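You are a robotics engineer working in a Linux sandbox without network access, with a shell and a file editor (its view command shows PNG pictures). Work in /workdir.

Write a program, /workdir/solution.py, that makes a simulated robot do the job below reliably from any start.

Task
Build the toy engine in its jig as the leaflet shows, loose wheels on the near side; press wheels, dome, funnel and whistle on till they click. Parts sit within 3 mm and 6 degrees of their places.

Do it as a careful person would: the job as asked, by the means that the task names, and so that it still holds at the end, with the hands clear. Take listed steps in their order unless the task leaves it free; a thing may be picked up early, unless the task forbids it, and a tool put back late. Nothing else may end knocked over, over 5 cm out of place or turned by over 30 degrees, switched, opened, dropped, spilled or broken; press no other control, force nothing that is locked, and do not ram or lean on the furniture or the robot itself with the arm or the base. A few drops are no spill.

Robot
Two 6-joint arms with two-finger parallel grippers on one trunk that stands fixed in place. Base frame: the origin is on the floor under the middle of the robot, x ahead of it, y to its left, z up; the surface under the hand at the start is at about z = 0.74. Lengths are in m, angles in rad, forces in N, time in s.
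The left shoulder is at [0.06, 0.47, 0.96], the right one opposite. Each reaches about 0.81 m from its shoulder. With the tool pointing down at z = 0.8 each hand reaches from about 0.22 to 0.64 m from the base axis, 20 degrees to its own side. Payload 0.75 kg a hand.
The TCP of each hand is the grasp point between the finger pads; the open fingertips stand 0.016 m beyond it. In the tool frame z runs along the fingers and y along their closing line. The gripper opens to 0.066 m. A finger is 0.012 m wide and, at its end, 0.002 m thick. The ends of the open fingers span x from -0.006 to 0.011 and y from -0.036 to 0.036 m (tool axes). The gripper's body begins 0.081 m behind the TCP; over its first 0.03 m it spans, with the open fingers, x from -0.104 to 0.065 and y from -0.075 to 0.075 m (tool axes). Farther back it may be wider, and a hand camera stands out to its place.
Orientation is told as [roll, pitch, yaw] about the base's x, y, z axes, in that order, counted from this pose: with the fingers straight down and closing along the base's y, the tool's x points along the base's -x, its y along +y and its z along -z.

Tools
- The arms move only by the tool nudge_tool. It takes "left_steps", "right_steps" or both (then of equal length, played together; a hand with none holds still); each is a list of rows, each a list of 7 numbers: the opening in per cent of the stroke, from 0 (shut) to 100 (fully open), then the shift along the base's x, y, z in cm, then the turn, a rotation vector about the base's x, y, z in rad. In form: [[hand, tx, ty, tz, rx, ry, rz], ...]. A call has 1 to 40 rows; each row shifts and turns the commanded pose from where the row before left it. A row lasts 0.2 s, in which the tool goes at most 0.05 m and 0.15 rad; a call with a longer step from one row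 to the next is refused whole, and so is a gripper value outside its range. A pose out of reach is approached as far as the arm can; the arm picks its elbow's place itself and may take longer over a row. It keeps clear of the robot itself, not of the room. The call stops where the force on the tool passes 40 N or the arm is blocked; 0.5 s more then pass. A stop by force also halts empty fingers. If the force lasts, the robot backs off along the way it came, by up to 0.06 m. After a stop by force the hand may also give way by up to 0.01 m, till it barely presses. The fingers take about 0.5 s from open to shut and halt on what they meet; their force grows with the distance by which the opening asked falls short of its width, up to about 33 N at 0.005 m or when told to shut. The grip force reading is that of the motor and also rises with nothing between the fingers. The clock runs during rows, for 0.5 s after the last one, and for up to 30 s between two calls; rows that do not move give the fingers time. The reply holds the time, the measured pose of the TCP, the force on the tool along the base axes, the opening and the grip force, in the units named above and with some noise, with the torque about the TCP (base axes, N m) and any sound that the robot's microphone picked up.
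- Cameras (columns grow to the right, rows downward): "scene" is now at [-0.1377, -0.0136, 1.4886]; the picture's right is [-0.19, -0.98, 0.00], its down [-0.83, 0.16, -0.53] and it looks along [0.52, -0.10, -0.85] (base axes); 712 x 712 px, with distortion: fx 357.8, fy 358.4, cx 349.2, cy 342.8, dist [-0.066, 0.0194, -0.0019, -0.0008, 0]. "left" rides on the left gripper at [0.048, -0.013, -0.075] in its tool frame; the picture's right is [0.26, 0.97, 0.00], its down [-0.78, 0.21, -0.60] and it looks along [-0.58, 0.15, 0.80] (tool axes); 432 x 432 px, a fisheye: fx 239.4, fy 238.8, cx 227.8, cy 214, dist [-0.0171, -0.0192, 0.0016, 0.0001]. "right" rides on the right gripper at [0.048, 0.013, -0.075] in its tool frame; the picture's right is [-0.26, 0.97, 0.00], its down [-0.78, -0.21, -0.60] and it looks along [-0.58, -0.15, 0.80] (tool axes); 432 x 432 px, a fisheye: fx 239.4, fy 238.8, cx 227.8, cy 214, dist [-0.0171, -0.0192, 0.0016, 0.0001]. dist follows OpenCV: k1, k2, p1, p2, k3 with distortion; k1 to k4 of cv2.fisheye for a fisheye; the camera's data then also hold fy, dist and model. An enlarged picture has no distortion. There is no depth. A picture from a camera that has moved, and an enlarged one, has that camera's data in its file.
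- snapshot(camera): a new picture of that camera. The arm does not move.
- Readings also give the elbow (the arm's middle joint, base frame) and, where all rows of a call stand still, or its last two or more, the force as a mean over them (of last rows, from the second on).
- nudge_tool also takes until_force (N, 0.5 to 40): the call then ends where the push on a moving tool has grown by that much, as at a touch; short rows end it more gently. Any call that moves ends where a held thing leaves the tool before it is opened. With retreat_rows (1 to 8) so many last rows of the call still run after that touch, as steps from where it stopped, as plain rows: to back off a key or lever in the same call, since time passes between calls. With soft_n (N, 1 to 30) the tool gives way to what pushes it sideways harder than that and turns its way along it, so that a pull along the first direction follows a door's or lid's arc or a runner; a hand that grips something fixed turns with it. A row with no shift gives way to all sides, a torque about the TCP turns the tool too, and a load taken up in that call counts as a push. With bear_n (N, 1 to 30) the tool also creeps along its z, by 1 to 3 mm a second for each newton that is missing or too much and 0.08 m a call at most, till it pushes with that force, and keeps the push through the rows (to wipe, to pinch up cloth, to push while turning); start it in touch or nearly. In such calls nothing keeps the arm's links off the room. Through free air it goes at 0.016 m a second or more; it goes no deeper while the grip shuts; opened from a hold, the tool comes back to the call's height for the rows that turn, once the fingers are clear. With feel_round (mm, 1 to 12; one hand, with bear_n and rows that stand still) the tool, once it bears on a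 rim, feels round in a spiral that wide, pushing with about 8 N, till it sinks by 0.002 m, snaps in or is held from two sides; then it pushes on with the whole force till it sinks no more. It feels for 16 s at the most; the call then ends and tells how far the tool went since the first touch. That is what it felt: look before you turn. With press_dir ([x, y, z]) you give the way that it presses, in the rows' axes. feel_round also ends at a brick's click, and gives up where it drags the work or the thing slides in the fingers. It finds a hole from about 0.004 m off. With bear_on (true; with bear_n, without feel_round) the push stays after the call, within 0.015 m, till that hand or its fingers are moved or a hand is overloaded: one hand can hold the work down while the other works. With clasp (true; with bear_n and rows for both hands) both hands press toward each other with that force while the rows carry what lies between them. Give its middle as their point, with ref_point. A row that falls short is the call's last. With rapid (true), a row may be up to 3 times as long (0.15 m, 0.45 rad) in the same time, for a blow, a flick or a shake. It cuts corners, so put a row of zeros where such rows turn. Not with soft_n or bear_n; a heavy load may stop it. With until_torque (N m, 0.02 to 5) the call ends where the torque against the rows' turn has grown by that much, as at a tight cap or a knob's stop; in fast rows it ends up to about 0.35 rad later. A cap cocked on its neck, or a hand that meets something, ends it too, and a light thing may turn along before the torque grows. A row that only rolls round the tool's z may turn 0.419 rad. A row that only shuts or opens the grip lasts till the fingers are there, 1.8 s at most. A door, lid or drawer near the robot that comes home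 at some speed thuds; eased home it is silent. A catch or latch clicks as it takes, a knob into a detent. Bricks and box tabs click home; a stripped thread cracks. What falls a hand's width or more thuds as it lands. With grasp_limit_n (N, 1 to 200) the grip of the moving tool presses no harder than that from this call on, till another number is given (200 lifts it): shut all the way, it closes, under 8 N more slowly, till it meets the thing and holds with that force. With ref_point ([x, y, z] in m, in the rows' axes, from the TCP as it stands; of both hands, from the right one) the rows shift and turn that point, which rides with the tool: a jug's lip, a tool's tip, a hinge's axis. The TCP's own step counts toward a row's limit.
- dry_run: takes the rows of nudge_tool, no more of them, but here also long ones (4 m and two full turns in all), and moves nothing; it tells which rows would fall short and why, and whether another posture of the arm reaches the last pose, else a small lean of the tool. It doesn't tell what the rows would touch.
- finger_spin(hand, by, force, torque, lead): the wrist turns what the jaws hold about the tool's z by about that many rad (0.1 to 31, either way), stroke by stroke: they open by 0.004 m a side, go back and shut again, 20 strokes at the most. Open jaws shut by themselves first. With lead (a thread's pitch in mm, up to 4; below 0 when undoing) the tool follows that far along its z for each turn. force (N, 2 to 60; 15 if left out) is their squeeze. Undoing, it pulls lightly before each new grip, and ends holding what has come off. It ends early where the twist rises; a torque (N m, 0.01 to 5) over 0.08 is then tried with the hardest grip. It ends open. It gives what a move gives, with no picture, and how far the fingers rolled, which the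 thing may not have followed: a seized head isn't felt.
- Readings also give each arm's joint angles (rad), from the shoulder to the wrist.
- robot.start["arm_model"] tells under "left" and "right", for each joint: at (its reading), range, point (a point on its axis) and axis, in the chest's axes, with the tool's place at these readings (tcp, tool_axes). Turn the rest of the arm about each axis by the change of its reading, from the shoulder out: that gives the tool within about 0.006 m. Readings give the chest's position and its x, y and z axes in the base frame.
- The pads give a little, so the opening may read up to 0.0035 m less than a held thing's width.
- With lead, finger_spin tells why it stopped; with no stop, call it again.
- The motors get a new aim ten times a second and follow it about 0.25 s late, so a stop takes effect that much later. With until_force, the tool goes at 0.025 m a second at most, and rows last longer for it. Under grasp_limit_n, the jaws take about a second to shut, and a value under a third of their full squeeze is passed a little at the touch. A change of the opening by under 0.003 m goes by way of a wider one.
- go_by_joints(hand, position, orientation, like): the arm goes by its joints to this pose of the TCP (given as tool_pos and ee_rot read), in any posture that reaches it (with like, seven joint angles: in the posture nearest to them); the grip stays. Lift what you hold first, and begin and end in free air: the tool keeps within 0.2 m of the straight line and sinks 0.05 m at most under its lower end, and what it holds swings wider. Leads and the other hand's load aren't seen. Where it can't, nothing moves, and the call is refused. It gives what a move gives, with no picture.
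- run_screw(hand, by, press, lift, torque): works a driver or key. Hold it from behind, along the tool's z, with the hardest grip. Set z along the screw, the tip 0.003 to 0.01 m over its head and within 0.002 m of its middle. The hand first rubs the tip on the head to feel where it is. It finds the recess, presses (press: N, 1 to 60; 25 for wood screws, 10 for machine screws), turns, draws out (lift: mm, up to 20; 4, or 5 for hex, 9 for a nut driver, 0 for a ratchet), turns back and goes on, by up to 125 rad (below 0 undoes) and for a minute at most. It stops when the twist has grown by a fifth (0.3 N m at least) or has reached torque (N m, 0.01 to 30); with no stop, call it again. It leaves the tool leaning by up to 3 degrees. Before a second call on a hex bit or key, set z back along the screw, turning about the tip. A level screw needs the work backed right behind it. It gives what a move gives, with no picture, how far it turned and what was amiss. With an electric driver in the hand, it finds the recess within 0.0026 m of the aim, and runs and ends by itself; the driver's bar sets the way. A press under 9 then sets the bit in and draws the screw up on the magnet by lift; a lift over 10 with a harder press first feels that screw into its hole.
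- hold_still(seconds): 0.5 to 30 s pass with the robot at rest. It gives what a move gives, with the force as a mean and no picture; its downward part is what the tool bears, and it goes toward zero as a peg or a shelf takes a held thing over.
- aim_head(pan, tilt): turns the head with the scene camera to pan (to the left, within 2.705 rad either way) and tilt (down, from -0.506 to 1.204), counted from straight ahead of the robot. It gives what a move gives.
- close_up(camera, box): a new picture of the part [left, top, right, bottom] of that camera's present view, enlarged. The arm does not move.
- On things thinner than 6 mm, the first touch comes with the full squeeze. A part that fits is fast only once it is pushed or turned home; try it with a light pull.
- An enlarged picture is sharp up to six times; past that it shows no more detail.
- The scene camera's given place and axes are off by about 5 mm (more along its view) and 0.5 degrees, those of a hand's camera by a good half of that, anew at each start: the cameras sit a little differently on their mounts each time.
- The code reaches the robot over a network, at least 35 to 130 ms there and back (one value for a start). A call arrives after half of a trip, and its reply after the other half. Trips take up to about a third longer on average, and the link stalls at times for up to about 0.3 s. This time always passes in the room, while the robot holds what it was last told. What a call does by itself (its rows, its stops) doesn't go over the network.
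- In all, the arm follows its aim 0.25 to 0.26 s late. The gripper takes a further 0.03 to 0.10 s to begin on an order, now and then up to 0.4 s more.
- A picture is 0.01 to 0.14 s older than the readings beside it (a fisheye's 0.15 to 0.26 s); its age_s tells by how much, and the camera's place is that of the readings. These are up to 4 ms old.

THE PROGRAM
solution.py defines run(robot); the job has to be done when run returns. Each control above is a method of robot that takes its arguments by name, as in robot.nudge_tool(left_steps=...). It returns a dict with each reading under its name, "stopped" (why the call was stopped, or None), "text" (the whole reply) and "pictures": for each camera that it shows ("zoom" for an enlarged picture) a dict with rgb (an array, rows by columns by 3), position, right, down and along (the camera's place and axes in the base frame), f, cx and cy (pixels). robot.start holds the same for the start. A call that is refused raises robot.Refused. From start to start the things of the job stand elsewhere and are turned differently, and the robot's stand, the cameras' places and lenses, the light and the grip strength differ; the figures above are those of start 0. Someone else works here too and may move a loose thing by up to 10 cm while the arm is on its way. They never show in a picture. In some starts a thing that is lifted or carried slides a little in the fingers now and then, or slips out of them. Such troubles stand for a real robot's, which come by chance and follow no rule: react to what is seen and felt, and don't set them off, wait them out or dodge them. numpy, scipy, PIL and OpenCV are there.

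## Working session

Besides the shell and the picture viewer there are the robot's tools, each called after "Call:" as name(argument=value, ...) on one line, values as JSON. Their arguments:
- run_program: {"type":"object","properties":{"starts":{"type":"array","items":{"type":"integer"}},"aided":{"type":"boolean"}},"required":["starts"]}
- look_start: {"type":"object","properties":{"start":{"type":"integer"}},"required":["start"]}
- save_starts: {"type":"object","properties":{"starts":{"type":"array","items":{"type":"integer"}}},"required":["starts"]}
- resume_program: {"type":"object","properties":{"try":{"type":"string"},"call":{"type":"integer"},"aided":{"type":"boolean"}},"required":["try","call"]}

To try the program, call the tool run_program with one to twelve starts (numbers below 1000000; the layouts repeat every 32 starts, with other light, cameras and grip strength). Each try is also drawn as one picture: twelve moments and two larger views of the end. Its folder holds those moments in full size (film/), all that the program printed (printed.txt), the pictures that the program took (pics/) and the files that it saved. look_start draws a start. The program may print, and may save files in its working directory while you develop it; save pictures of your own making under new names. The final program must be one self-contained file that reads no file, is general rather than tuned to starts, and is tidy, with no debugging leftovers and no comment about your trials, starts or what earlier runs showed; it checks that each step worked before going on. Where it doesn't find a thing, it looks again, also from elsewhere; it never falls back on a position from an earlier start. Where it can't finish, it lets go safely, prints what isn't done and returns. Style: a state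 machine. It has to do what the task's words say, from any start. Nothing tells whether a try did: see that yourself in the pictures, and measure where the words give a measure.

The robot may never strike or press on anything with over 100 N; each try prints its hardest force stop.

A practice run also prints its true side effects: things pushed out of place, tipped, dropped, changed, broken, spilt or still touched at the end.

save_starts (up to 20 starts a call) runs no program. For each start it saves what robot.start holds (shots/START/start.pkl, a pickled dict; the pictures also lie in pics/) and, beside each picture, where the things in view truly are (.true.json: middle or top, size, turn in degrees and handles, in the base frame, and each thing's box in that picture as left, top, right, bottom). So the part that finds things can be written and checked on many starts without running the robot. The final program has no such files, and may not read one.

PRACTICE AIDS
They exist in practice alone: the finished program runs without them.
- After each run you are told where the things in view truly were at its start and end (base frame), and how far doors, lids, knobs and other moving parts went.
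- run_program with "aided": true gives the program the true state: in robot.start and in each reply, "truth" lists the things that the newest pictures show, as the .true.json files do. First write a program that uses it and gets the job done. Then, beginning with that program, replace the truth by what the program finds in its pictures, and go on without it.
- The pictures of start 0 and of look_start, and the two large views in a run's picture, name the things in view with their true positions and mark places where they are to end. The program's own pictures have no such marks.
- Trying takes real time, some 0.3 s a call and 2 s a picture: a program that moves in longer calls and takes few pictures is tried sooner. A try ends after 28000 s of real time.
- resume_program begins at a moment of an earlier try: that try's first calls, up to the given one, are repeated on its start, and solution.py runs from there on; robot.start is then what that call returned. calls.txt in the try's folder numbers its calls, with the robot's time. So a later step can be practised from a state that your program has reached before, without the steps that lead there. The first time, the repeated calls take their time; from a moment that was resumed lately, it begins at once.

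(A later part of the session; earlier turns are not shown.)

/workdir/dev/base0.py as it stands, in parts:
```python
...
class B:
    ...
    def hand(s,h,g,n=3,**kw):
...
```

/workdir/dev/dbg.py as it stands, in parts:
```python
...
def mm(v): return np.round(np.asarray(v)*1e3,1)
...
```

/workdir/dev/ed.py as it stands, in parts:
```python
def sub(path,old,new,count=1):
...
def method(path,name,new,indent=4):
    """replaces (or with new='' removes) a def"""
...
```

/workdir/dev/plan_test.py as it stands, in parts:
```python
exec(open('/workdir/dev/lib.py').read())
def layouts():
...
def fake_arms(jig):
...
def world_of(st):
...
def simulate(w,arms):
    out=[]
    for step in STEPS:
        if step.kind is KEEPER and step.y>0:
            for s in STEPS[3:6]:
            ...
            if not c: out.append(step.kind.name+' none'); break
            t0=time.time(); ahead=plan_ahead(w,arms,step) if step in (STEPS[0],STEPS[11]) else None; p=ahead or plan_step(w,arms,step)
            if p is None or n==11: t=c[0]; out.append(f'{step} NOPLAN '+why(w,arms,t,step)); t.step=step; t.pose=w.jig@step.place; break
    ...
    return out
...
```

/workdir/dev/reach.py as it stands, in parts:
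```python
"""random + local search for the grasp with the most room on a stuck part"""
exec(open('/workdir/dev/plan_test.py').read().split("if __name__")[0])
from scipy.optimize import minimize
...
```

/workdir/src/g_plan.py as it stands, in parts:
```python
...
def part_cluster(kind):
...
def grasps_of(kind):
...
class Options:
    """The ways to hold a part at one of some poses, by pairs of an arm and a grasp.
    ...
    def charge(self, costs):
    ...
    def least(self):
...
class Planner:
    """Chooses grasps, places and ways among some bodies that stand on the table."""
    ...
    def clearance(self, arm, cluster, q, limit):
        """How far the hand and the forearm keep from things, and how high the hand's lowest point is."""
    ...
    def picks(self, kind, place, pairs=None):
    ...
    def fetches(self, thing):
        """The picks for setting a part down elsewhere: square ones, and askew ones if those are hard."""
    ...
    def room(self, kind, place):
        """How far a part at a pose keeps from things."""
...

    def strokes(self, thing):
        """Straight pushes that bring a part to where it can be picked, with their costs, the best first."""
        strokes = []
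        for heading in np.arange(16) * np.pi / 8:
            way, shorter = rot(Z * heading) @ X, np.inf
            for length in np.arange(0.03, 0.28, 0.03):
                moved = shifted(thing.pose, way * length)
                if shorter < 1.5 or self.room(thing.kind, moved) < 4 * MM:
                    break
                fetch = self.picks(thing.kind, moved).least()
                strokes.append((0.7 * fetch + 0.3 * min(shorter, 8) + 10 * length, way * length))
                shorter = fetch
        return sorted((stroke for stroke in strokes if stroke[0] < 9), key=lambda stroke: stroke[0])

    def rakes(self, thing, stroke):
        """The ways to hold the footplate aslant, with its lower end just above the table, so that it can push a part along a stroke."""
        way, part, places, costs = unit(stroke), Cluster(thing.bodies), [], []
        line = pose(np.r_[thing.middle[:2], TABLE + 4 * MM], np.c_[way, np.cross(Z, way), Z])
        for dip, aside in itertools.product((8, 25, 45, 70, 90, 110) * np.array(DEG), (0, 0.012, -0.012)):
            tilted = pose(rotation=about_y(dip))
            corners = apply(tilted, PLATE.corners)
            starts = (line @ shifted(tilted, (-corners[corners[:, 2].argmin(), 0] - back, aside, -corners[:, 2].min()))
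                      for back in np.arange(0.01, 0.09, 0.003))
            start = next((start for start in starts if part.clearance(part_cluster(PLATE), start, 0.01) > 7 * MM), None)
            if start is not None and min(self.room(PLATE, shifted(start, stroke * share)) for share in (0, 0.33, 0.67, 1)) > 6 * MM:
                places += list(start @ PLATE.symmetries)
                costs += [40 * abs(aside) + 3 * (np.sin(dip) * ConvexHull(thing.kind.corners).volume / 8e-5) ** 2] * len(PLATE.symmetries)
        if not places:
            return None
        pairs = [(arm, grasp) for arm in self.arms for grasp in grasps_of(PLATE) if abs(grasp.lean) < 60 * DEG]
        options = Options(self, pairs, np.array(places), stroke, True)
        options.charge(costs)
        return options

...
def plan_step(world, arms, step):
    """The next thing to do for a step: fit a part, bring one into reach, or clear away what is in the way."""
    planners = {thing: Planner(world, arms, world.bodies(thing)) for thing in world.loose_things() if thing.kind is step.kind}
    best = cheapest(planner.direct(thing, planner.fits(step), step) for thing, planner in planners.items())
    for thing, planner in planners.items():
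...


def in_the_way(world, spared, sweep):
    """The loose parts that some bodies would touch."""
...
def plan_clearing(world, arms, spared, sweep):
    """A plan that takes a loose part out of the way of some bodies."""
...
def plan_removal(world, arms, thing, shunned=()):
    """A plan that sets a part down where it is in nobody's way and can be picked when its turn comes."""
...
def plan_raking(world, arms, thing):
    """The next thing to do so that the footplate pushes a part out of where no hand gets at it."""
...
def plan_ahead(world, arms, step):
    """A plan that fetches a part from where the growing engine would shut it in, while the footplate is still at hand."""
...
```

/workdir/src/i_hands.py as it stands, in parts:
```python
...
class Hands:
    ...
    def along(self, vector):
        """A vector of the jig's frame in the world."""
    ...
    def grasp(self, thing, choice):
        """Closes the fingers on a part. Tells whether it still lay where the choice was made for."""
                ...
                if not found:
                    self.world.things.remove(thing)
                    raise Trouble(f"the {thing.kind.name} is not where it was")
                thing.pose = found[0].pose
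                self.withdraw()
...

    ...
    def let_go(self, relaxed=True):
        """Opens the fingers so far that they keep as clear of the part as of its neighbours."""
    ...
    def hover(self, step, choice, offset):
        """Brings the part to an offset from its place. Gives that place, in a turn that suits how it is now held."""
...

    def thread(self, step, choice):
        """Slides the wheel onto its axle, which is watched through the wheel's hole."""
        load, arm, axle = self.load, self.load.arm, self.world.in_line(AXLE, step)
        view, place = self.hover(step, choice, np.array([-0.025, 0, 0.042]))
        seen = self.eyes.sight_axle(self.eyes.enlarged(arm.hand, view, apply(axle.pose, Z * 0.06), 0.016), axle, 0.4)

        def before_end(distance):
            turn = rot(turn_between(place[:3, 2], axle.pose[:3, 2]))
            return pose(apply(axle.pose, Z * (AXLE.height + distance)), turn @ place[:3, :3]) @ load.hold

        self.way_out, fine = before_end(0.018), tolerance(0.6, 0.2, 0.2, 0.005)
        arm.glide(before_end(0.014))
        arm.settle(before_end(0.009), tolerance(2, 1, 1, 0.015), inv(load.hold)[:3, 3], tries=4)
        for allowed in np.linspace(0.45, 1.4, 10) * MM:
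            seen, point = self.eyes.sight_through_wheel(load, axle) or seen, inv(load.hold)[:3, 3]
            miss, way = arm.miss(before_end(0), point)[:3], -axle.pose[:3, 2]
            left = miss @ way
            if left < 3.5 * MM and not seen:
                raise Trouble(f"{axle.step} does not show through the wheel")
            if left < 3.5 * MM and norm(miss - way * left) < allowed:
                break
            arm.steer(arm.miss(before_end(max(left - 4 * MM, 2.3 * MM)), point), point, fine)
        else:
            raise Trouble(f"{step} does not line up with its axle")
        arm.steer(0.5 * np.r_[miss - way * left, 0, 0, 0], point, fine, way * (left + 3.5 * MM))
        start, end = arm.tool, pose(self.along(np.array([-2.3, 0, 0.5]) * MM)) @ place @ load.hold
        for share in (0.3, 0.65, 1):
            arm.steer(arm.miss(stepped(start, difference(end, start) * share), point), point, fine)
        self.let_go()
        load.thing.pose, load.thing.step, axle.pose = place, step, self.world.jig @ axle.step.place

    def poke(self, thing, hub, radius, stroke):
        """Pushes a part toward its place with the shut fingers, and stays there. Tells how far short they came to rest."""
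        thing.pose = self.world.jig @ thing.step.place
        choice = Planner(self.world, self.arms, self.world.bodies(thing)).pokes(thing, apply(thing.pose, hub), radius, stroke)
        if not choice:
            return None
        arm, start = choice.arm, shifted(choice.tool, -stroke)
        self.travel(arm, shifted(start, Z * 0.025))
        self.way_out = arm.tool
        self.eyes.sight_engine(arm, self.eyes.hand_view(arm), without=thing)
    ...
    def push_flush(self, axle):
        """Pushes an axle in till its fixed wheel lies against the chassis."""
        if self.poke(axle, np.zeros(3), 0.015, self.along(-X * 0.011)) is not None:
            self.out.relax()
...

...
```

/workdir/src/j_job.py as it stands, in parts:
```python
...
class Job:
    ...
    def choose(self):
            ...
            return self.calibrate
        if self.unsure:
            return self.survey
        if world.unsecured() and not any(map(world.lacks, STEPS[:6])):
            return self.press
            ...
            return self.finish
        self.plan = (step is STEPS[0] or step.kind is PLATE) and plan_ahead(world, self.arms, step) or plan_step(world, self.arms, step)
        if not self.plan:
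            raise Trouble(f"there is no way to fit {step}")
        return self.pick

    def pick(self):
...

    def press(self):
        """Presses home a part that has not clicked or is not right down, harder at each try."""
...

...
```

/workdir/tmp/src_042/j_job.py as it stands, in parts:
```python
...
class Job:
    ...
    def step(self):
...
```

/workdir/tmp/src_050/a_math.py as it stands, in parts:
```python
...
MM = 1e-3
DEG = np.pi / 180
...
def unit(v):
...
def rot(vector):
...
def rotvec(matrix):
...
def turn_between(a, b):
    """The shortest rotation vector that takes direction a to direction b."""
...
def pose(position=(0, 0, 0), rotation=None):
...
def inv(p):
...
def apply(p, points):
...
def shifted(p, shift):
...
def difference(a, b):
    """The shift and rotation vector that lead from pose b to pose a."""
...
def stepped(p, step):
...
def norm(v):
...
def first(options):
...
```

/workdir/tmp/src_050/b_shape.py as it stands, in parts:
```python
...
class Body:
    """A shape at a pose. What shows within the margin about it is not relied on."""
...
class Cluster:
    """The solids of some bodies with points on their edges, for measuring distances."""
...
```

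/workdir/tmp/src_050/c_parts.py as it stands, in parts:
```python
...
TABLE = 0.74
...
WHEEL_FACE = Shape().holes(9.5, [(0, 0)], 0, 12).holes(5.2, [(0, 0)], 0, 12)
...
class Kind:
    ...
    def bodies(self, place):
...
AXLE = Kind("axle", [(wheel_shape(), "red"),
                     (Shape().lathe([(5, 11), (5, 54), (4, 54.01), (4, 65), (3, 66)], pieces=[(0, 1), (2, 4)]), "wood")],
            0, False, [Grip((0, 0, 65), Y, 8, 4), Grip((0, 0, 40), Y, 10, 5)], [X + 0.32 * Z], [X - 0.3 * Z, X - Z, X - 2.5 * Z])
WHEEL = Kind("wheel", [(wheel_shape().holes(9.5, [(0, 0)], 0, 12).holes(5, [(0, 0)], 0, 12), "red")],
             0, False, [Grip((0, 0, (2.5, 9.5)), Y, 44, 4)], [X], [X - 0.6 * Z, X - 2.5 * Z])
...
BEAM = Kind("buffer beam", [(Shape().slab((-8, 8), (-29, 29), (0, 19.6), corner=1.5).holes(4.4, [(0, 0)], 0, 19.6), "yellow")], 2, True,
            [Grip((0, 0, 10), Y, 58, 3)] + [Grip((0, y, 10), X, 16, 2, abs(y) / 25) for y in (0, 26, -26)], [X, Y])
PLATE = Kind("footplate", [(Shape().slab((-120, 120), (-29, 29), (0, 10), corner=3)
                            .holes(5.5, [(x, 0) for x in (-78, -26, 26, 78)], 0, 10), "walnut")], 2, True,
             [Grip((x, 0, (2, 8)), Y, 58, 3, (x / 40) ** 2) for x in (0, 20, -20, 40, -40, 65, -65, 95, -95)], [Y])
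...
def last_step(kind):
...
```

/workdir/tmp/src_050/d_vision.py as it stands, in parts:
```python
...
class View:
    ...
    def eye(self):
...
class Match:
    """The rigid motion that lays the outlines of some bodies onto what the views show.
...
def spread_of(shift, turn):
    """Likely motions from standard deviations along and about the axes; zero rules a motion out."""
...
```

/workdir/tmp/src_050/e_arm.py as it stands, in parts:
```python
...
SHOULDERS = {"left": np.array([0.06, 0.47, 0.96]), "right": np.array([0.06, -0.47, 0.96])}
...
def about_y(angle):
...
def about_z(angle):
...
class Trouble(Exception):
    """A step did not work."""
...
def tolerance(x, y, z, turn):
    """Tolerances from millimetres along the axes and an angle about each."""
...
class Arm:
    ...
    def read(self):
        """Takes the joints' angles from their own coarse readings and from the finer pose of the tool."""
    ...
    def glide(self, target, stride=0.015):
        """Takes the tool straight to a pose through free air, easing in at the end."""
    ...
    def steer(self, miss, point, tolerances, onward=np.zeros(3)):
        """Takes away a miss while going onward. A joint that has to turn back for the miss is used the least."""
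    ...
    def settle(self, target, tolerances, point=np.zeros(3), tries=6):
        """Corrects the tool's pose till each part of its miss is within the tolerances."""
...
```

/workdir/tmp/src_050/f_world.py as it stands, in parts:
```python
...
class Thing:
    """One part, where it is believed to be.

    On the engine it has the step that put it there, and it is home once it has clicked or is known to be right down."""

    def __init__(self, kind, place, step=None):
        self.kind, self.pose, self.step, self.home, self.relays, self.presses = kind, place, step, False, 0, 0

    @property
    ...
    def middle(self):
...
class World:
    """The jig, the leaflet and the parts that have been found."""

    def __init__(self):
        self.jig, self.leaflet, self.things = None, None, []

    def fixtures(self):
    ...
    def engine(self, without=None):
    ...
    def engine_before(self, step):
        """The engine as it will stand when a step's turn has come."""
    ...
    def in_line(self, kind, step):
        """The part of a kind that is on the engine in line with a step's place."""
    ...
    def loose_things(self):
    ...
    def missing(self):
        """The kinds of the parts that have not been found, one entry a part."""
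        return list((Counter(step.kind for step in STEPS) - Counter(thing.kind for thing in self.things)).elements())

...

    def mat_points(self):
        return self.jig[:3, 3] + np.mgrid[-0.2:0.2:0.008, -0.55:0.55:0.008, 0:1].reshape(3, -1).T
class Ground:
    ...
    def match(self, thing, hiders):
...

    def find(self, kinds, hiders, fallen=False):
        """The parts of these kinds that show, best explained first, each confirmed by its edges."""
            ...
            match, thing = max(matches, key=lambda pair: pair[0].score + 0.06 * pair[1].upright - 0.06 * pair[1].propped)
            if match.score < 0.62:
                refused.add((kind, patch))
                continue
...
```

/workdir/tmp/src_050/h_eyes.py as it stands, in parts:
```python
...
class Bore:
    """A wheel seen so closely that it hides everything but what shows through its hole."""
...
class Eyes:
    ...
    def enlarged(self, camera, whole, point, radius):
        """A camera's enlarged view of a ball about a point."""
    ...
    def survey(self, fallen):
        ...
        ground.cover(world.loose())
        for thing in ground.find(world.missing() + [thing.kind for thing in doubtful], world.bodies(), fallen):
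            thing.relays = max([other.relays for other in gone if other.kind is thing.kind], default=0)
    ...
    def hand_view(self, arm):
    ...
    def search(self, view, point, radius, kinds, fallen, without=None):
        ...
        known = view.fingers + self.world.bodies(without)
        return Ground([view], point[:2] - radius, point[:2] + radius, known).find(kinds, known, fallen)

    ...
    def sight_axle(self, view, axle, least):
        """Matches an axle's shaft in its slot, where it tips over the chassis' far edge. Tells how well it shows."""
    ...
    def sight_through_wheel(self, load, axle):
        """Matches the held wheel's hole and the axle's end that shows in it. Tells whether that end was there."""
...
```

```bash
cd /workdir; cat dev/x2.py dev/x3.py; for r in 050_start8 050_start14; do echo == $r; grep -E "bore|  axle v|wheel at.*FIT|locate wheel.*False|TROUBLE|T " runs/$r/o.txt | sed 's/  */ /g; s/\[ /[/g' | cut -c1-130 | awk '/wheel at.*FIT/{p=1} p' | head -42; done
```

```text
W=[None]
def TW():
    j=_J[0]; p=apply(j.world.jig,(0,W[0].step.y,.033)); out=[]
    for name,dx in (('axle',0),('loose',-.028)):
        t=[x for x in j.link.readings['truth'] if name in x['name'] and norm(np.array(x['centre'])-p-(dx,0,0))<.025]
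        out+=[(round((x['centre'][0]-p[0])*1e3),round(x['centre'][2]*1e3),x['tilt']) for x in t]
    return out
def tips(a):
    J=inv(_J[0].world.jig)@a.tool; t=[apply(J,(PAD_MIDDLE,s*a.gap/2,FINGERTIP)) for s in (1,-1)]; t.sort(key=lambda v:-v[0]); return mm(np.r_[t[0][::2],t[1][::2]])
_p=Hands.pinch
def pinch(s,w,*a):
    W[0]=w
    try: _p(s,w,*a); P('PINCH',a,w.step,w.home,TW())
    finally: W[0]=None
Hands.pinch=pinch
wrapm(Arm,'bear',lambda s,r,a,k: W[0] and P('T',a[0].round(),tips(s),TW()))
wrapm(Arm,'set_gap',lambda s,r,a,k: W[0] and P('T gap',mm(s.gap),tips(s),TW()))
wrapm(Arm,'settle',lambda s,r,a,k: W[0] and P('T set',tips(s),TW()))
def TT(s,thing):
    t=[x for x in s.link.readings['truth'] if thing.kind.name.split()[-1] in x['name'] and ('loose' in x['name'])==(thing.kind is WHEEL) and ('roof' in x['name'])==(thing.kind is ROOF)]
    p=apply(s.world.jig@thing.step.place,thing.kind.middle); t.sort(key=lambda x:norm(np.array(x['centre'])-p))
    return [(mm(np.array(x['centre'])-p).round(),x['tilt'],x.get('yaw')) for x in t[:1]]
wrapm(Hands,'inspect',lambda s,r,a,k,pre=lambda s,t: P('TRUE',t.step,TT(s,t)): 0)
_pf=Hands.push_flush
def push_flush(s,a):
    W[0]=a
    try: P('T before flush',TW()); _pf(s,a); P('T after flush',TW())
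    finally: W[0]=None
Hands.push_flush=push_flush
def AXS():
    j=_J[0]; out=[]
    for y in SLOTS:
        p=apply(j.world.jig,(0,y*MM,.033)); t=[x for x in j.link.readings['truth'] if 'axle' in x['name'] and norm(np.array(x['centre'])-p)<.028 and x['tilt']>60]
        out+=['%d/%d/%d'%(round(x['centre'][0]*1e3)%100,round(x['centre'][2]*1e3)-773,x['tilt']) for x in t[:1]] or ['-']
    return ' '.join(out)
_ax=['']; _lc2=Link.call
def _call2(self,control,**a):
    r=_lc2(self,control,**a); j=_J[0]
    if j and j.world.jig is not None and j.world.next_step in STEPS[:7] and 'truth' in j.link.readings:
        s=AXS()
        if s!=_ax[0]: _ax[0]=s; P('AX #%d'%_calls[0],s,[f.name for f in traceback.extract_stack() if f.name in vars(Hands) or f.name in('advance','settle','glide','set_gap','bear')][-3:])
    return r
Link.call=_call2
_ra=Hands.rest_axle
def rest_axle(s,level):
    arm=s.load.arm; c=_calls[0]; _ra(s,level)
    P('RELEASE',arm.hand[0],_calls[0]-c,mm(apply(arm.tool,PADS)-apply(level,PADS)),'lag',mm(apply(arm.calibration.tool(arm.hand,arm.goal),PADS)-apply(arm.tool,PADS)),AXS())
Hands.rest_axle=rest_axle
== 050_start8
 495 PLAN s361 [the wheel at +0 mm] wheel at [366. 280.] left lean 36>54 w 44.0 cost 0.6+2.0 FIT 0s
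 519 FIT call 378 real 596
 530 axle v61 0.77/446 True tip [-32.6 2.3 32.1] tilt -2.1
 536 bore v63 0.79/110 True tip in wheel [0.5 -1. -11.2] in jig [-32.3 2.1 32.5]
 538 bore v65 0.82/165 True tip in wheel [-0.7 -0.4 -6.8] in jig [-32.1 2.1 32.6]
 540 bore v67 0.78/196 True tip in wheel [-2. 0.4 -3. ] in jig [-32.3 2.3 32.7]
 542 bore v69 0.86/218 True tip in wheel [-1.6 1.5 -2.5] in jig [-32.6 2.2 32.8]
 545 bore v71 0.86/180 True tip in wheel [-0.3 -0.3 -3. ] in jig [-32.1 2.3 32.6]
 553 INSPECT call 413 real 648
 554 locate wheel v72 0.21/52 False [0. 0. 0. 0. 0. 0.]
 554 TROUBLE the wheel at +0 mm does not show in its place
 564 locate wheel v74 0.12/73 False [0. 0. 0. 0. 0. 0.]
 564 axle v74 0.86/144 True tip [-34.6 -51.5 34.6] tilt 2.3
 564 axle v74 0.81/182 True tip [-32.3 52.5 34.7] tilt 1.7
 564 PLAN s425 [the wheel at +0 mm] wheel at [585. 262.] left lean 36>54 w 44.0 cost 0.7+2.0 FIT 1s
 590 FIT call 437 real 695
 602 axle v84 0.67/421 True tip [-29.5 1.5 34.6] tilt 0.7
 608 bore v86 0.50/242 True tip in wheel [-1.8 0.9 -10.1] in jig [-29.1 1.6 33.6]
 610 bore v88 0.57/180 True tip in wheel [-0.9 0. -7.9] in jig [-28.5 1.6 33.5]
 612 bore v90 0.63/186 True tip in wheel [-1.2 -0. -5.9] in jig [-27.3 1.9 33.4]
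 615 bore v92 0.63/171 True tip in wheel [-1.9 -0.7 -4.6] in jig [-26.7 1.7 33.4]
 617 bore v94 0.75/237 True tip in wheel [-0.7 1. -5.2] in jig [-25.3 2. 33.4]
 619 bore v96 0.74/191 True tip in wheel [-0.8 2.4 -3.8] in jig [-25.1 2. 33.1]
 622 bore v98 0.78/198 True tip in wheel [-1. 1.2 -3.3] in jig [-24.9 2. 33.2]
 624 bore v100 0.78/211 True tip in wheel [-1. 0.6 -2.6] in jig [-24.6 2. 33. ]
 632 INSPECT call 485 real 755
 633 PLAN s487 [the wheel at +52 mm] wheel at [379. -53.] right lean 36>55 w 44.0 cost 1.2+2.6 FIT 1s
 664 FIT call 502 real 783
 675 axle v105 0.49/426 True tip [-33.1 52.8 33.4] tilt -0.1
 680 bore v107 0.58/167 True tip in wheel [-2.6 -0.4 -9.7] in jig [-32.5 52.6 31.3]
 682 bore v109 0.56/111 True tip in wheel [0.3 1.1 -5.3] in jig [-32.2 52.5 31.3]
 685 bore v111 0.60/160 True tip in wheel [-1.4 0.1 -3.1] in jig [-32.1 52.5 31.3]
 687 bore v113 0.49/146 True tip in wheel [0.1 -0. -2.5] in jig [-31.7 52.4 31.4]
 695 INSPECT call 533 real 829
 696 locate wheel v114 0.16/54 False [0. 0. 0. 0. 0. 0.]
 696 TROUBLE the wheel at +52 mm does not show in its place
 705 locate wheel v116 0.22/73 False [0. 0. 0. 0. 0. 0.]
 705 locate wheel v116 0.18/72 False [0. 0. 0. 0. 0. 0.]
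 705 axle v116 0.87/144 True tip [-34.4 -51.5 34.7] tilt 2.5
 736 locate wheel v123 0.39/46 False [0. 0. 0. 0. 0. 0.]
 736 PLAN s550 [the wheel at +0 mm] wheel at [571. 0.] left lean 36>55 w 44.0 cost 1.2+2.6 FIT 2s
 768 FIT call 564 real 919
== 050_start14
 352 PLAN s227 [the wheel at +0 mm] wheel at [445. 249.] left lean 36>59 w 44.0 cost 0.6+2.5 FIT 1s
 375 FIT call 240 real 445
 388 axle v48 0.74/337 True tip [-32.7 1.6 37.5] tilt 5.5
 392 bore v50 0.64/121 True tip in wheel [-0.1 -0.5 -9.2] in jig [-32.4 1.7 37.9]
 394 bore v52 0.63/155 True tip in wheel [-0. 0.4 -6.3] in jig [-32.2 1.7 37.9]
 397 bore v54 0.64/171 True tip in wheel [0.2 0.8 -2.7] in jig [-32.1 1.9 38. ]
 400 bore v56 0.66/135 True tip in wheel [0.8 -0.4 -3. ] in jig [-32. 1.7 37.6]
 402 bore v58 0.58/204 True tip in wheel [-0.5 0.8 -1.7] in jig [-32.1 1.7 37.9]
 404 bore v60 0.56/145 True tip in wheel [0.2 -0.7 -2.2] in jig [-32. 1.6 37.5]
 413 INSPECT call 278 real 491
 414 locate wheel v61 0.05/44 False [0. 0. 0. 0. 0. 0.]
 414 TROUBLE the wheel at +0 mm does not show in its place
 424 locate wheel v63 0.11/75 False [0. 0. 0. 0. 0. 0.]
 424 axle v63 0.86/145 True tip [-34.6 -52. 36.2] tilt 3.5
 424 axle v63 0.85/181 True tip [-33.1 52.5 37.8] tilt 5.9
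 424 PLAN s290 [the axle at +52 mm] axle at [554. -104.] right lean 36>54 w 8.0 cost 0.7+1.8 FIT 1s
 453 FIT call 303 real 539
 484 TROUBLE something holds the right hand up
 514 TROUBLE the axle does not lie as it was set down
 522 axle v79 0.41/180 False tip [-34. -0. 33.] tilt 0.0
 522 axle v79 0.88/149 True tip [-34.4 -52. 36.8] tilt 4.3
 522 PLAN s363 [the axle at +52 mm] axle at [656. -581.] right lean 45>45 w 8.0 cost 1.0+1.2 FIT 1s
 551 FIT call 377 real 652
 597 INSPECT call 419 real 708
 598 axle v92 0.76/94 True tip [-32.9 51.7 36.1] tilt 3.8
 744 TROUBLE there is no way to fit the axle at +0 mm
 761 axle v106 0.88/148 True tip [-34.4 -51.9 36.9] tilt 4.4
 761 axle v106 0.81/181 True tip [-33.8 51.9 36.2] tilt 4.0
 761 TROUBLE there is no way to fit the axle at +0 mm
 761 axle v114 0.88/147 True tip [-34.3 -51.9 36.8] tilt 4.3
 761 axle v114 0.80/181 True tip [-33.8 51.9 36.4] tilt 4.2
 761 TROUBLE there is no way to fit the axle at +0 mm
```

```bash
cd /workdir; grep -E "AX #" runs/050_start8/o.txt | awk '$1>515 && $1<556 || $1>670 && $1<697' | sed 's/  */ /g'; grep -E "AX #" runs/050_start14/o.txt | awk '$1>380 && $1<414' | sed 's/  */ /g'; cp runs/050_start14/v060.jpg runs/050_start8/w060.jpg;cp runs/050_start14/v048.jpg runs/050_start8/w048.jpg; python3 dev/mont.py 3 420 runs/050_start8 v061.jpg v071.jpg v105.jpg v113.jpg w048.jpg w060.jpg
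```

```text
 546 AX #407 32/4/101 31/2/95 28/0/89 ['fit', 'thread']
 547 AX #408 32/4/101 33/1/93 28/0/89 ['fit', 'thread']
 548 AX #409 32/4/101 36/1/93 28/0/89 ['fit', 'thread']
 548 AX #410 32/4/101 37/1/92 28/0/88 ['fit', 'thread']
 690 AX #528 33/4/101 41/4/68 28/1/88 ['fit', 'thread']
 690 AX #529 34/4/100 41/4/67 28/1/88 ['fit', 'thread']
 692 AX #531 34/4/101 41/4/67 28/1/88 ['thread', 'let_go', 'bear']
 694 AX #532 34/4/100 41/4/67 28/1/88 ['thread', 'let_go', 'set_gap']
 406 AX #272 80/2/85 84/1/85 79/1/87 ['fit', 'thread']
 407 AX #273 80/2/85 86/1/85 79/1/87 ['fit', 'thread']
 408 AX #274 80/2/85 88/1/86 79/1/87 ['fit', 'thread']
 409 AX #275 80/2/85 - 79/1/87 ['fit', 'thread']
```

View /workdir/tmp/m.png

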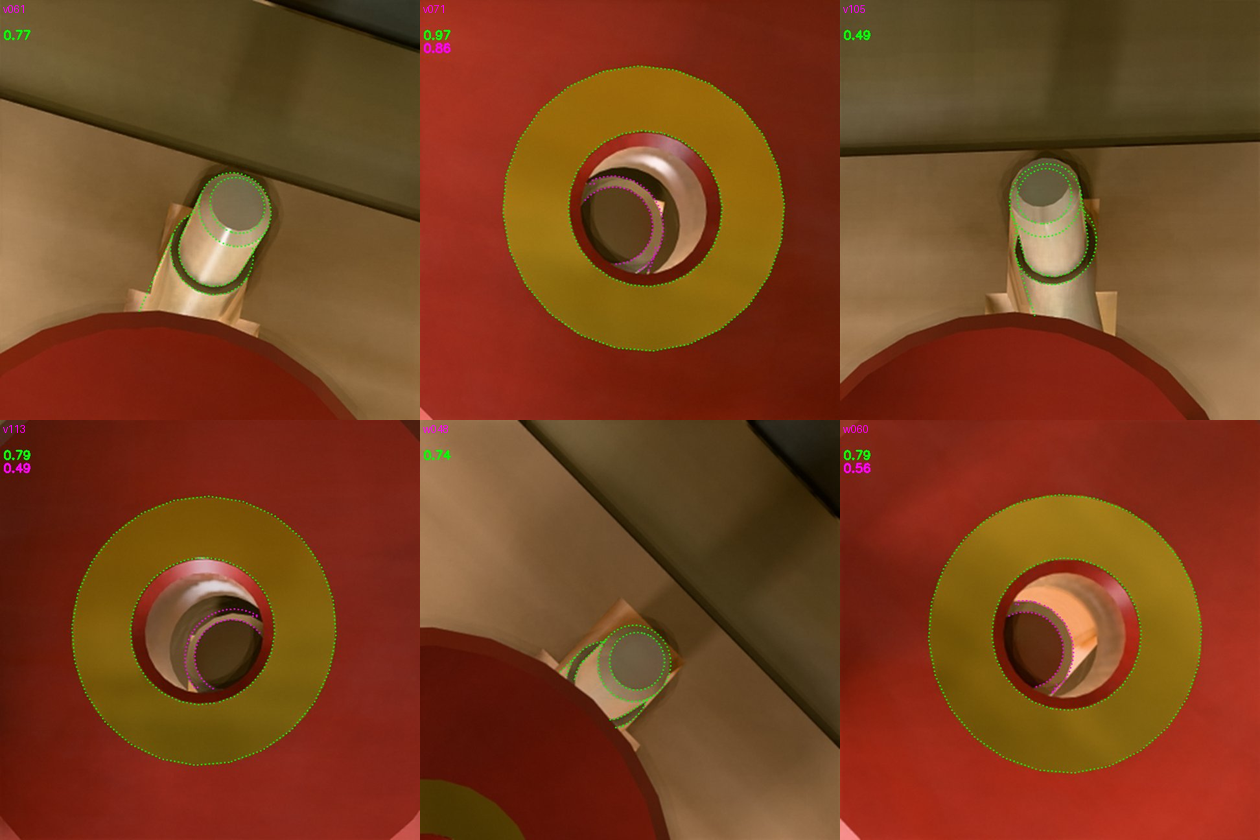

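```bash
cd /workdir; grep -E "PLAN|TROUBLE|survey|search|AX #" runs/050_start8/o.txt | awk '$1<500' | sed 's/  */ /g' | cut -c1-150 | head -40; python3 dev/mont.py 4 360 runs/050_start8 v010.jpg v011.jpg v012.jpg v013.jpg v017.jpg v018.jpg v019.jpg v020.jpg
```

```text
 8 AX #3 - - - []
 8 survey missing ['buffer beam'] fallen []
 168 search v24 []
 173 search v25 []
 188 search v26 []
 195 search v27 []
 212 search v28 [('buffer beam', array([461., -15., 750.]))]
 212 PLAN s98 [the axle at +52 mm] axle at [255. 260.] left lean 45>45 w 8.0 cost 1.0+1.2 FIT 24s
 263 AX #127 31/24/90 - - ['fit', 'lower', 'advance']
 264 AX #128 32/18/90 - - ['fit', 'lower', 'advance']
 265 AX #129 31/13/90 - - ['fit', 'lower', 'advance']
 265 AX #130 31/11/90 - - ['fit', 'lower', 'advance']
 266 AX #131 31/10/90 - - ['fit', 'lower', 'advance']
 268 AX #133 31/9/90 - - ['fit', 'lower', 'advance']
 269 AX #134 32/7/94 - - ['fit', 'lower', 'advance']
 269 AX #135 32/6/95 - - ['fit', 'lower', 'advance']
 270 AX #136 32/6/96 - - ['fit', 'lower', 'advance']
 271 AX #137 31/5/99 - - ['rest_axle', 'rest_axle', 'glide']
 277 PLAN s144 [the axle at +0 mm] axle at [407. 188.] left lean 45>45 w 8.0 cost 1.0+1.2 FIT 1s
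 321 AX #179 31/5/99 29/24/90 - ['fit', 'lower', 'advance']
 322 AX #180 31/5/99 30/16/90 - ['fit', 'lower', 'advance']
 322 AX #181 31/5/99 30/13/90 - ['fit', 'lower', 'advance']
 323 AX #182 31/5/99 30/12/90 - ['fit', 'lower', 'settle']
 324 AX #183 31/5/99 29/11/90 - ['fit', 'lower', 'advance']
 325 AX #184 31/5/99 30/9/90 - ['fit', 'lower', 'advance']
 326 AX #185 31/5/99 30/7/90 - ['fit', 'lower', 'advance']
 327 AX #186 31/5/99 30/5/90 - ['fit', 'lower', 'advance']
 329 AX #188 31/5/99 30/4/92 - ['fit', 'lower', 'advance']
 330 AX #189 31/5/99 29/3/94 - ['rest_axle', 'rest_axle', 'glide']
 330 AX #190 32/4/101 29/3/94 - ['rest_axle', 'rest_axle', 'advance']
 334 AX #193 32/4/101 29/3/93 - ['fit', 'let_go', 'set_gap']
 336 PLAN s196 [the axle at -52 mm] axle at [546. 353.] left lean 54>39 w 8.0 cost 1.4+1.1 FIT 1s
 381 AX #228 32/4/101 29/3/93 30/26/90 ['fit', 'lower', 'advance']
 382 AX #229 32/4/101 29/3/93 30/17/90 ['fit', 'lower', 'advance']
 383 AX #230 32/4/101 29/3/93 31/16/90 ['fit', 'lower', 'advance']
 384 AX #231 32/4/101 29/3/93 31/13/90 ['fit', 'lower', 'advance']
 385 AX #232 32/4/101 29/3/93 29/11/90 ['fit', 'lower', 'settle']
 386 AX #233 32/4/101 29/3/93 30/11/90 ['fit', 'lower', 'settle']
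 386 AX #234 32/4/101 29/3/93 32/11/90 ['fit', 'lower', 'advance']
 388 AX #236 32/4/101 29/3/93 33/11/90 ['fit', 'lower', 'advance']
```

View /workdir/tmp/m.png

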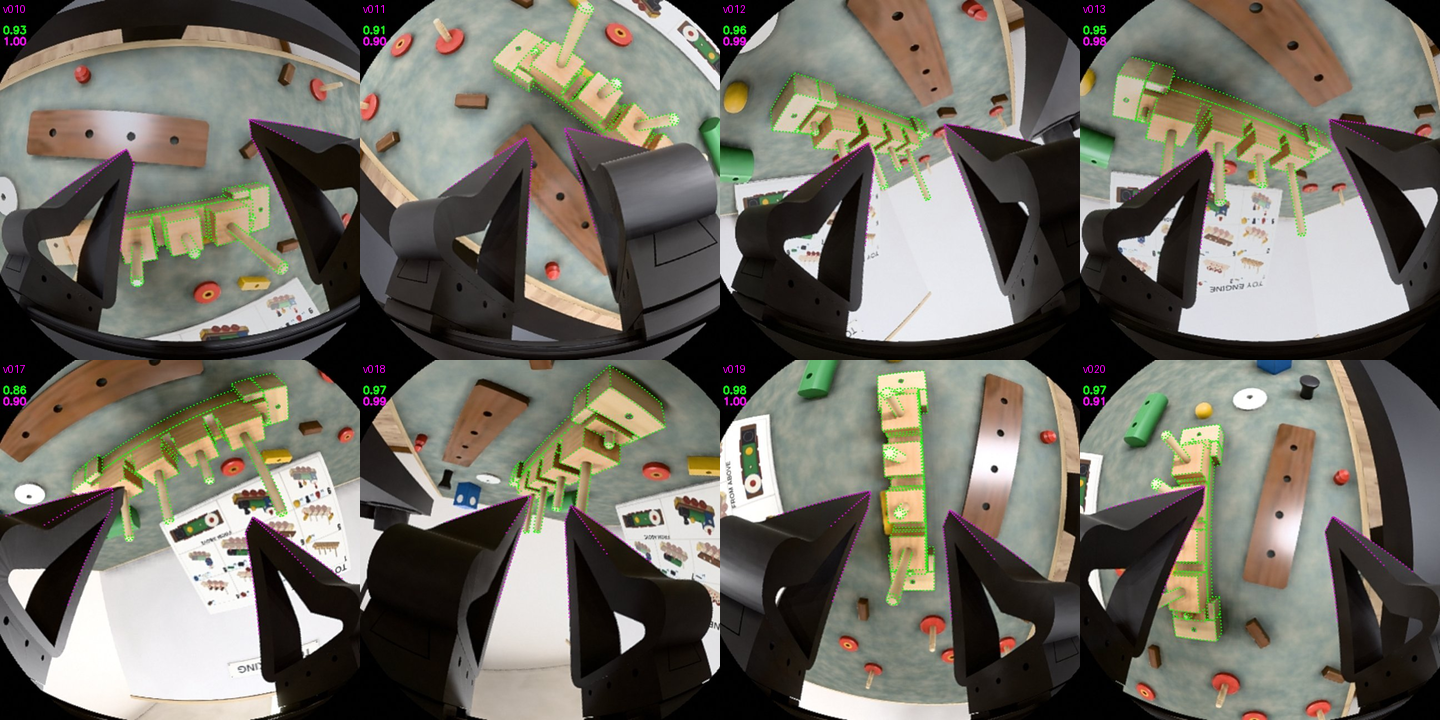

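```bash
cd /workdir; cat > tmp/e.py <<'E'
import sys,re; sys.path.insert(0,'/workdir/dev')
from ed import *
method('g','strokes','''    def strokes(self, thing):
        """Straight pushes that bring a part to where it can be picked, with their costs, the best first."""
        strokes, margin = [], min(4 * MM, self.room(thing.kind, thing.pose) - 0.5 * MM)
        for heading in np.arange(16) * np.pi / 8:
            way, shorter = self.world.jig[:3, :3] @ about_z(heading) @ X, np.inf
            for length in np.arange(0.03, 0.28, 0.025):
                moved = shifted(thing.pose, way * length)
                if shorter < 1.5 or self.room(thing.kind, moved) < margin:
                    break
                fetch = self.picks(thing.kind, moved).least()
                strokes.append((0.7 * fetch + 0.3 * min(shorter, 8) + 10 * length, way * length))
                shorter = fetch
        return sorted((stroke for stroke in strokes if stroke[0] < 10), key=lambda stroke: stroke[0])
''')
method('g','rakes','''    def rakes(self, thing, stroke):
        """The ways to hold the footplate aslant, with its lower end just above the table, so that it can push a part along a stroke."""
        way, part, places, costs = unit(stroke), Cluster(thing.bodies), [], []
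        line, bulk = pose(np.r_[thing.middle[:2], TABLE + 4 * MM], np.c_[way, np.cross(Z, way), Z]), ConvexHull(thing.kind.corners).volume
        for dip, aside in itertools.product(np.radians((8, 25, 45, 70, 90, 110)), (0, 0.014, -0.014, 0.029, -0.029)):
            tilted = pose(rotation=about_y(dip))
            lowest = min(apply(tilted, PLATE.corners), key=lambda corner: corner[2])
            starts = (line @ shifted(tilted, (-lowest[0] - back, aside, -lowest[2])) for back in np.arange(0.012, 0.09, 0.003))
            start = next((start for start in starts if part.clearance(part_cluster(PLATE), start, 0.02) > 0.011), None)
            if start is not None and all(self.room(PLATE, shifted(start, stroke * share)) > 3 * MM for share in np.linspace(0, 1, 5)):
                places += list(start @ PLATE.symmetries)
                costs += [(aside / 0.015) ** 2 + (np.sin(dip) * bulk / 8e-5) ** 2] * len(PLATE.symmetries)
        if not places:
            return None
        pairs = [(arm, grasp) for arm in self.arms for grasp in grasps_of(PLATE) if abs(grasp.lean) < 60 * DEG]
        options = Options(self, pairs, np.array(places), stroke, True)
        options.charge(costs)
        return options
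''')
method('g','plan_ahead','''def plan_ahead(world, arms):
    """A plan that fetches a part from where the growing engine would shut it in, while the footplate is still at hand."""
    now = Planner(world, arms, world.fixtures() + world.engine())
    for thing in world.loose_things():
        if thing.relays < 4:
            later = Planner(world, arms, world.fixtures() + world.engine_before(last_step(thing.kind))).picks(thing.kind, thing.pose).least()
            if later > 2 and later > min(now.picks(thing.kind, thing.pose).least() + 2, 8):
                plan = plan_removal(world, arms, thing) if later > 8 or not thing.relays else None
                if plan := plan or later > 8 and plan_raking(world, arms, thing):
                    return plan
    return None
''',0)
sub('j','plan_ahead(world, self.arms, step)','plan_ahead(world, self.arms)')
sub('/workdir/dev/plan_test.py','plan_ahead(w,arms,step)','plan_ahead(w,arms)')
sub('g','''    planners = {thing: Planner(world, arms, world.bodies(thing)) for thing in world.loose_things() if thing.kind is step.kind}
''','''    room = [body for back in (0, 0.02) for body in step.kind.bodies(world.jig @ shifted(step.place, step.entry * back))]
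    blockers = in_the_way(world, [], room)
    if any(thing.kind is not step.kind for thing in blockers) or len(blockers) > 1:
        return plan_clearing(world, arms, [], room) or first(plan_raking(world, arms, thing) for thing in blockers)
    planners = {thing: Planner(world, arms, world.bodies(thing)) for thing in blockers or world.loose_things() if thing.kind is step.kind}
''')
# false finds
sub('f','''        self.kind, self.pose, self.step, self.home, self.relays, self.presses = kind, place, step, False, 0, 0
''','''        self.kind, self.pose, self.step, self.relays, self.presses = kind, place, step, 0, 0
        self.home = self.astray = self.doubted = False
''')
sub('f','''    On the engine it has the step that put it there, and it is home once it has clicked or is known to be right down."""''',
'''    On the engine it has the step that put it there, and it is home once it has clicked or is known to be right down.
    An axle is astray once it has been pushed back in its slot. A part that is doubted does not count as found."""''')
sub('f','self.jig, self.leaflet, self.things = None, None, []','self.jig, self.leaflet, self.things, self.ghosts = None, None, [], []')
sub('f','''    """The jig, the leaflet and the parts that have been found."""''','''    """The jig, the leaflet and the parts that have been found. Ghosts are finds that a closer look has not borne out."""''')
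sub('f','Counter(thing.kind for thing in self.things)).elements())','Counter(thing.kind for thing in self.things if not thing.doubted)).elements())')
sub('f','''    def mat_points(self):''','''    def believes(self, thing):
        """Whether a find is within the arms' reach, and not where the like of it has proved false twice."""
        return (min(norm((thing.middle - shoulder)[:2]) for shoulder in SHOULDERS.values()) < 0.775
                and sum(ghost.kind is thing.kind and norm(ghost.middle - thing.middle) < 0.015 for ghost in self.ghosts) < 2)

    def mat_points(self):''')
sub('f','''    def find(self, kinds, hiders, fallen=False):''','''    def find(self, kinds, hiders, fallen, believes):''')
sub('f','''            if match.score < 0.62:
                refused.add((kind, patch))''','''            if match.score < 0.62 or not believes(thing):
                refused.add((kind, patch))''')
sub('h','world.bodies(), fallen):','world.bodies(), fallen, world.believes):')
sub('h','.find(kinds, known, fallen)','.find(kinds, known, fallen, self.world.believes)')
sub('i','''                    self.world.things.remove(thing)
                    raise Trouble(f"the {thing.kind.name} is not where it was")''','''                    self.world.things.remove(thing)
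                    self.world.ghosts.append(thing)
                    raise Trouble(f"the {thing.kind.name} is not where it was")''')
sub('j','''        if not self.plan:
            raise''','''        if not self.plan:
            for thing in world.loose_things():
                thing.doubted |= thing.kind is step.kind
            raise''')
# threading
method('h','sight_through_wheel','''    def sight_through_wheel(self, load, axle, doubts):
        """Matches the held wheel's hole and the axle's end that shows in it. Tells whether that end was there."""
        view = self.enlarged(load.arm.hand, self.hand_view(load.arm), apply(load.place, WHEEL.middle), 0.013)
        hole = Match([view], [Body(WHEEL_FACE, load.place, "red")], [], load.place[:3, 3], spread_of(0.6 * MM, 0), plain=True)
        if hole.score > 0.5:
            load.hold = inv(hole.motion @ load.place) @ load.arm.tool
        x, y, depth = apply(inv(load.place) @ axle.pose, Z * AXLE.height)
        place = shifted(axle.pose, load.place[:3, :3] @ (-x, -y, 0) * (depth > 0))
        end = Match([view], AXLE.bodies(place)[1:], [Bore(load.place)], apply(place, Z * AXLE.height),
                    np.kron(np.eye(2), self.world.jig[:3, :3]) @ spread_of(np.array(doubts) * MM, 0), plain=True)
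        if end.score > 0.4:
            axle.pose = end.motion @ place
        return end.score > 0.4
''')
method('i','thread','''    def thread(self, step, choice):
        """Slides the wheel onto its axle, which is watched through the wheel's hole, and levels the two."""
        load, arm, axle = self.load, self.load.arm, self.world.in_line(AXLE, step)
        view, place = self.hover(step, choice, np.array([-0.025, 0, 0.042]))
        seen = self.eyes.sight_axle(self.eyes.enlarged(arm.hand, view, apply(axle.pose, Z * 0.06), 0.016), axle, 0.4)
        turn, way = rot(turn_between(place[:3, 2], axle.pose[:3, 2])) @ place[:3, :3], -axle.pose[:3, 2]

        def miss(distance=0.0):
            """What the hand has to do to hold the wheel's face in line with the axle, at a distance before its end."""
            return arm.miss(pose(apply(axle.pose, Z * (AXLE.height + distance)), turn) @ load.hold, hub)

        def aside():
            return miss()[:3] - way * (miss()[:3] @ way)

        hub, fine = inv(load.hold)[:3, 3], tolerance(0.6, 0.2, 0.2, 0.005)
        self.way_out = pose(apply(axle.pose, Z * (AXLE.height + 0.018)), turn) @ load.hold
        arm.glide(shifted(self.way_out, way * 4 * MM))
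        arm.settle(shifted(self.way_out, way * 9 * MM), tolerance(2, 1, 1, 0.015), hub, tries=4)
        for allowed in np.linspace(0.5, 1.4, 10) * MM:
            seen = self.eyes.sight_through_wheel(load, axle, (0.2, 0.8, 1.2)) or seen
            hub = inv(load.hold)[:3, 3]
            if (left := miss()[:3] @ way) < 3.5 * MM and norm(aside()) < allowed and seen:
                break
            arm.steer(miss(max(left - 4 * MM, 2.3 * MM)), hub, fine)
        else:
            raise Trouble(f"{step} does not line up with its axle")
        start, stride, axle.astray = axle.middle, left + 2.5 * MM, True
        for _ in range(6):
            arm.steer(np.r_[0.7 * aside(), 0, 0, 0], hub, fine, way * stride)
            self.eyes.sight_through_wheel(load, axle, (1.0, 0.4, 0.4))
            depth, stride = -miss()[:3] @ way, 2.3 * MM
            if depth > 7 * MM or (axle.middle - start) @ way > 4.5 * MM or (place - load.place)[:3, 3] @ way < 2.5 * MM:
                break
        if depth < 4.5 * MM:
            raise Trouble(f"{step} does not go onto its axle")
        start = arm.tool
        end = pose(self.along(np.array([-2.3 * MM, (load.place - place)[:3, 3] @ self.along(Y), 0.5 * MM]))) @ place @ load.hold
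        for share in (0.5, 1):
            arm.steer(arm.miss(stepped(start, difference(end, start) * share), hub), hub, fine)
        self.let_go()
        load.thing.pose, load.thing.step, axle.pose, axle.astray = place, step, self.world.jig @ axle.step.place, False
''')
sub('i','''        if self.poke(axle, np.zeros(3), 0.015, self.along(-X * 0.011)) is not None:''','''        stroke, axle.astray = 0.017 if axle.astray else 0.011, False
        if self.poke(axle, np.zeros(3), 0.015, self.along(-X * stroke)) is not None:''')
sub('j','''        if self.unsure:
            return self.survey
''','''        if any(thing.astray for thing in world.things):
            return self.push_back
        if self.unsure:
            return self.survey
''')
sub('j','''    def press(self):''','''    def push_back(self):
        self.hands.push_flush(first(thing for thing in self.world.things if thing.astray))
        return self.choose

    def press(self):''')
E
python3 tmp/e.py; cat > tmp/an.py <<'E'
exec(open('/workdir/dev/plan_test.py').read().split("if __name__")[0])
for y in (-0.002,-0.015):
    w=world_of(8); arms=fake_arms(w.jig); w.things.append(Thing(BEAM,pose((w.jig[0,3]+.0285,y,TABLE)))); t0=time.time()
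    print('; '.join(simulate(w,arms)),time.time()-t0,flush=True)
E
(python3 tmp/an.py > tmp/a.txt 2>&1 & Q=1 timeout 550 python3 dev/plan_test.py 1 3 6 10 12 14 > tmp/b.txt 2>&1; wait); cat tmp/a.txt tmp/b.txt | grep -v '^{'
```

```text
the axle at +52 mm NOPLAN [at [0.55 0.35] picks 29/3 fits 68/3]; the axle at +0 mm NOPLAN [at [0.41 0.19] picks 35/3 fits 68/3]; axl l45>47 1.0+1.7; whe l36>54 0.6+2.0; whe l36>55 0.7+2.7; whe r36>54 1.9+3.4; pinch r19 0.9; pinch r20 1.2; pinch r19 0.9; kee l24>24 0.4+2.3; kee r24>24 0.4+1.0; kee l0>0 0.1+0.0 REL; kee r12>12 0.1+1.0; buf l24>24 0.3+0.7; the buffer beam at -110 mm NOPLAN [at [ 0.46 -0.  ] picks 83/0 fits 60/3]; foo r0>0 0.1+0.2; boi r12>12 0.1+0.1; smo r0>0 0.1+0.0; cab r24>24 0.3+0.5; roo r24>24 0.3+0.9; dom r0>0 0.0+0.8; fun r12>12 0.1+0.1; whi r24>24 0.3+1.6 171.75906562805176
the axle at +52 mm NOPLAN [at [0.55 0.35] picks 29/3 fits 68/3]; the axle at +0 mm NOPLAN [at [0.41 0.19] picks 35/3 fits 68/3]; axl l45>47 1.0+1.7; whe l36>54 0.6+2.0; whe l36>55 0.7+2.7; whe r36>54 1.9+3.4; pinch r19 0.9; pinch r20 1.2; pinch r19 0.9; kee l24>24 0.4+2.3; kee r24>24 0.4+1.0; kee l0>0 0.1+0.0 REL; kee r12>12 0.1+1.0; buf l24>24 0.3+0.7; the buffer beam at -110 mm NOPLAN [at [ 0.46 -0.01] picks 83/0 fits 60/3]; foo r0>0 0.1+0.2; boi r12>12 0.1+0.1; smo r0>0 0.1+0.0; cab r24>24 0.3+0.5; roo r24>24 0.3+0.9; dom r0>0 0.0+0.8; fun r12>12 0.1+0.1; whi r24>24 0.3+1.6 144.28469443321228
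1 [ 0.53 -0.  ] 27s rel 5 ahead 1 clear 0 whe l43>43 2.9+1.1 AHEAD 4s; foo l24>66 0.8+6.2 RAKE buffer beam [ 0. 80.] dip 90 8s
3 [ 0.54 -0.04] 16s rel 4 ahead 0 clear 0 foo r45>65 1.2+4.9 RAKE buffer beam [  -0. -130.] dip 70; cab r63>63 2.5+4.2
6 [ 0.48 -0.  ] 21s rel 1 ahead 2 clear 0 boi r45>45 3.3+2.4 AHEAD; buf r40>40 4.9+1.6 AHEAD; whe l36>54 0.7+4.1; kee l45>45 1.3+4.1
10 [ 0.48 -0.09] 37s rel 3 ahead 2 clear 0 smo r0>0 0.2+0.0 AHEAD 6s; foo r36>54 0.7+8.0 RAKE boiler [-51. -21.] dip 90 11s; buf l47>47 4.1+3.3 AHEAD; whe r36>54 0.7+3.6
12 [ 0.49 -0.01] 64s rel 3 ahead 1 clear 0 axl l24>24 0.4+0.3 AHEAD 6s; foo l45>65 4.4+12.2 RAKE keeper [-130.    1.] dip 70; foo l30>60 1.1+2.4 RAKE dome [ 40. -97.] dip 90 23s; foo r24>46 0.4+1.6 RAKE dome [30. -0.] dip 70 17s; whe l36>54 0.6+4.7
14 [ 0.49 -0.11] 26s rel 3 ahead 0 clear 0 whe l24>67 0.3+4.4; whe r36>54 0.7+3.7
```

```bash
cd /workdir; cat > tmp/an.py <<'E'
exec(open('/workdir/dev/plan_test.py').read().split("if __name__")[0])
w=world_of(8); arms=fake_arms(w.jig); t=Thing(BEAM,pose((w.jig[0,3]+.0285,-.002,TABLE))); w.things.append(t)
bare=Planner(w,arms,w.fixtures()+w.engine()); print(mm(apply(inv(w.jig),t.middle)),rotvec(w.jig[:3,:3]),bare.room(BEAM,t.pose))
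for d in (-.03,-.055,-.08,-.1):
    m=shifted(t.pose,w.jig[:3,1]*d); t2=Thing(BEAM,m); print(d,bare.room(BEAM,m),bare.picks(BEAM,m).least(),bare.fetches(t2).least())
t0=time.time(); S=bare.strokes(t); print(time.time()-t0)
for c,s in S[:14]:
    r=bare.rakes(t,s); print('%.1f'%c,mm(s),r and r.least())
E
python3 tmp/an.py; python3 dev/mont.py 2 640 runs/050_start8 v019.jpg v028.jpg
```

```text
[28.3 51.7  9.8] [ 0.  0. -0.] 0.0002516800220115911
-0.03 0.0002516800220115356 inf inf
-0.055 0.0002516800220115911 inf inf
-0.08 0.0002516800220115911 inf inf
-0.1 0.0002516800220115911 inf inf
2.58439564704895
1.8 [ 56.4 -56.7   0. ] None
3.3 [39.  38.8  0. ] None
3.4 [50.9 20.9  0. ] None
3.6 [30.8 73.8  0. ] None
3.7 [55.  -0.2  0. ] None
3.9 [ 50.7 -21.2   0. ] None
4.0 [ 38.8 -39.    0. ] None
4.2 [ 39.9 -97.1   0. ] None
```

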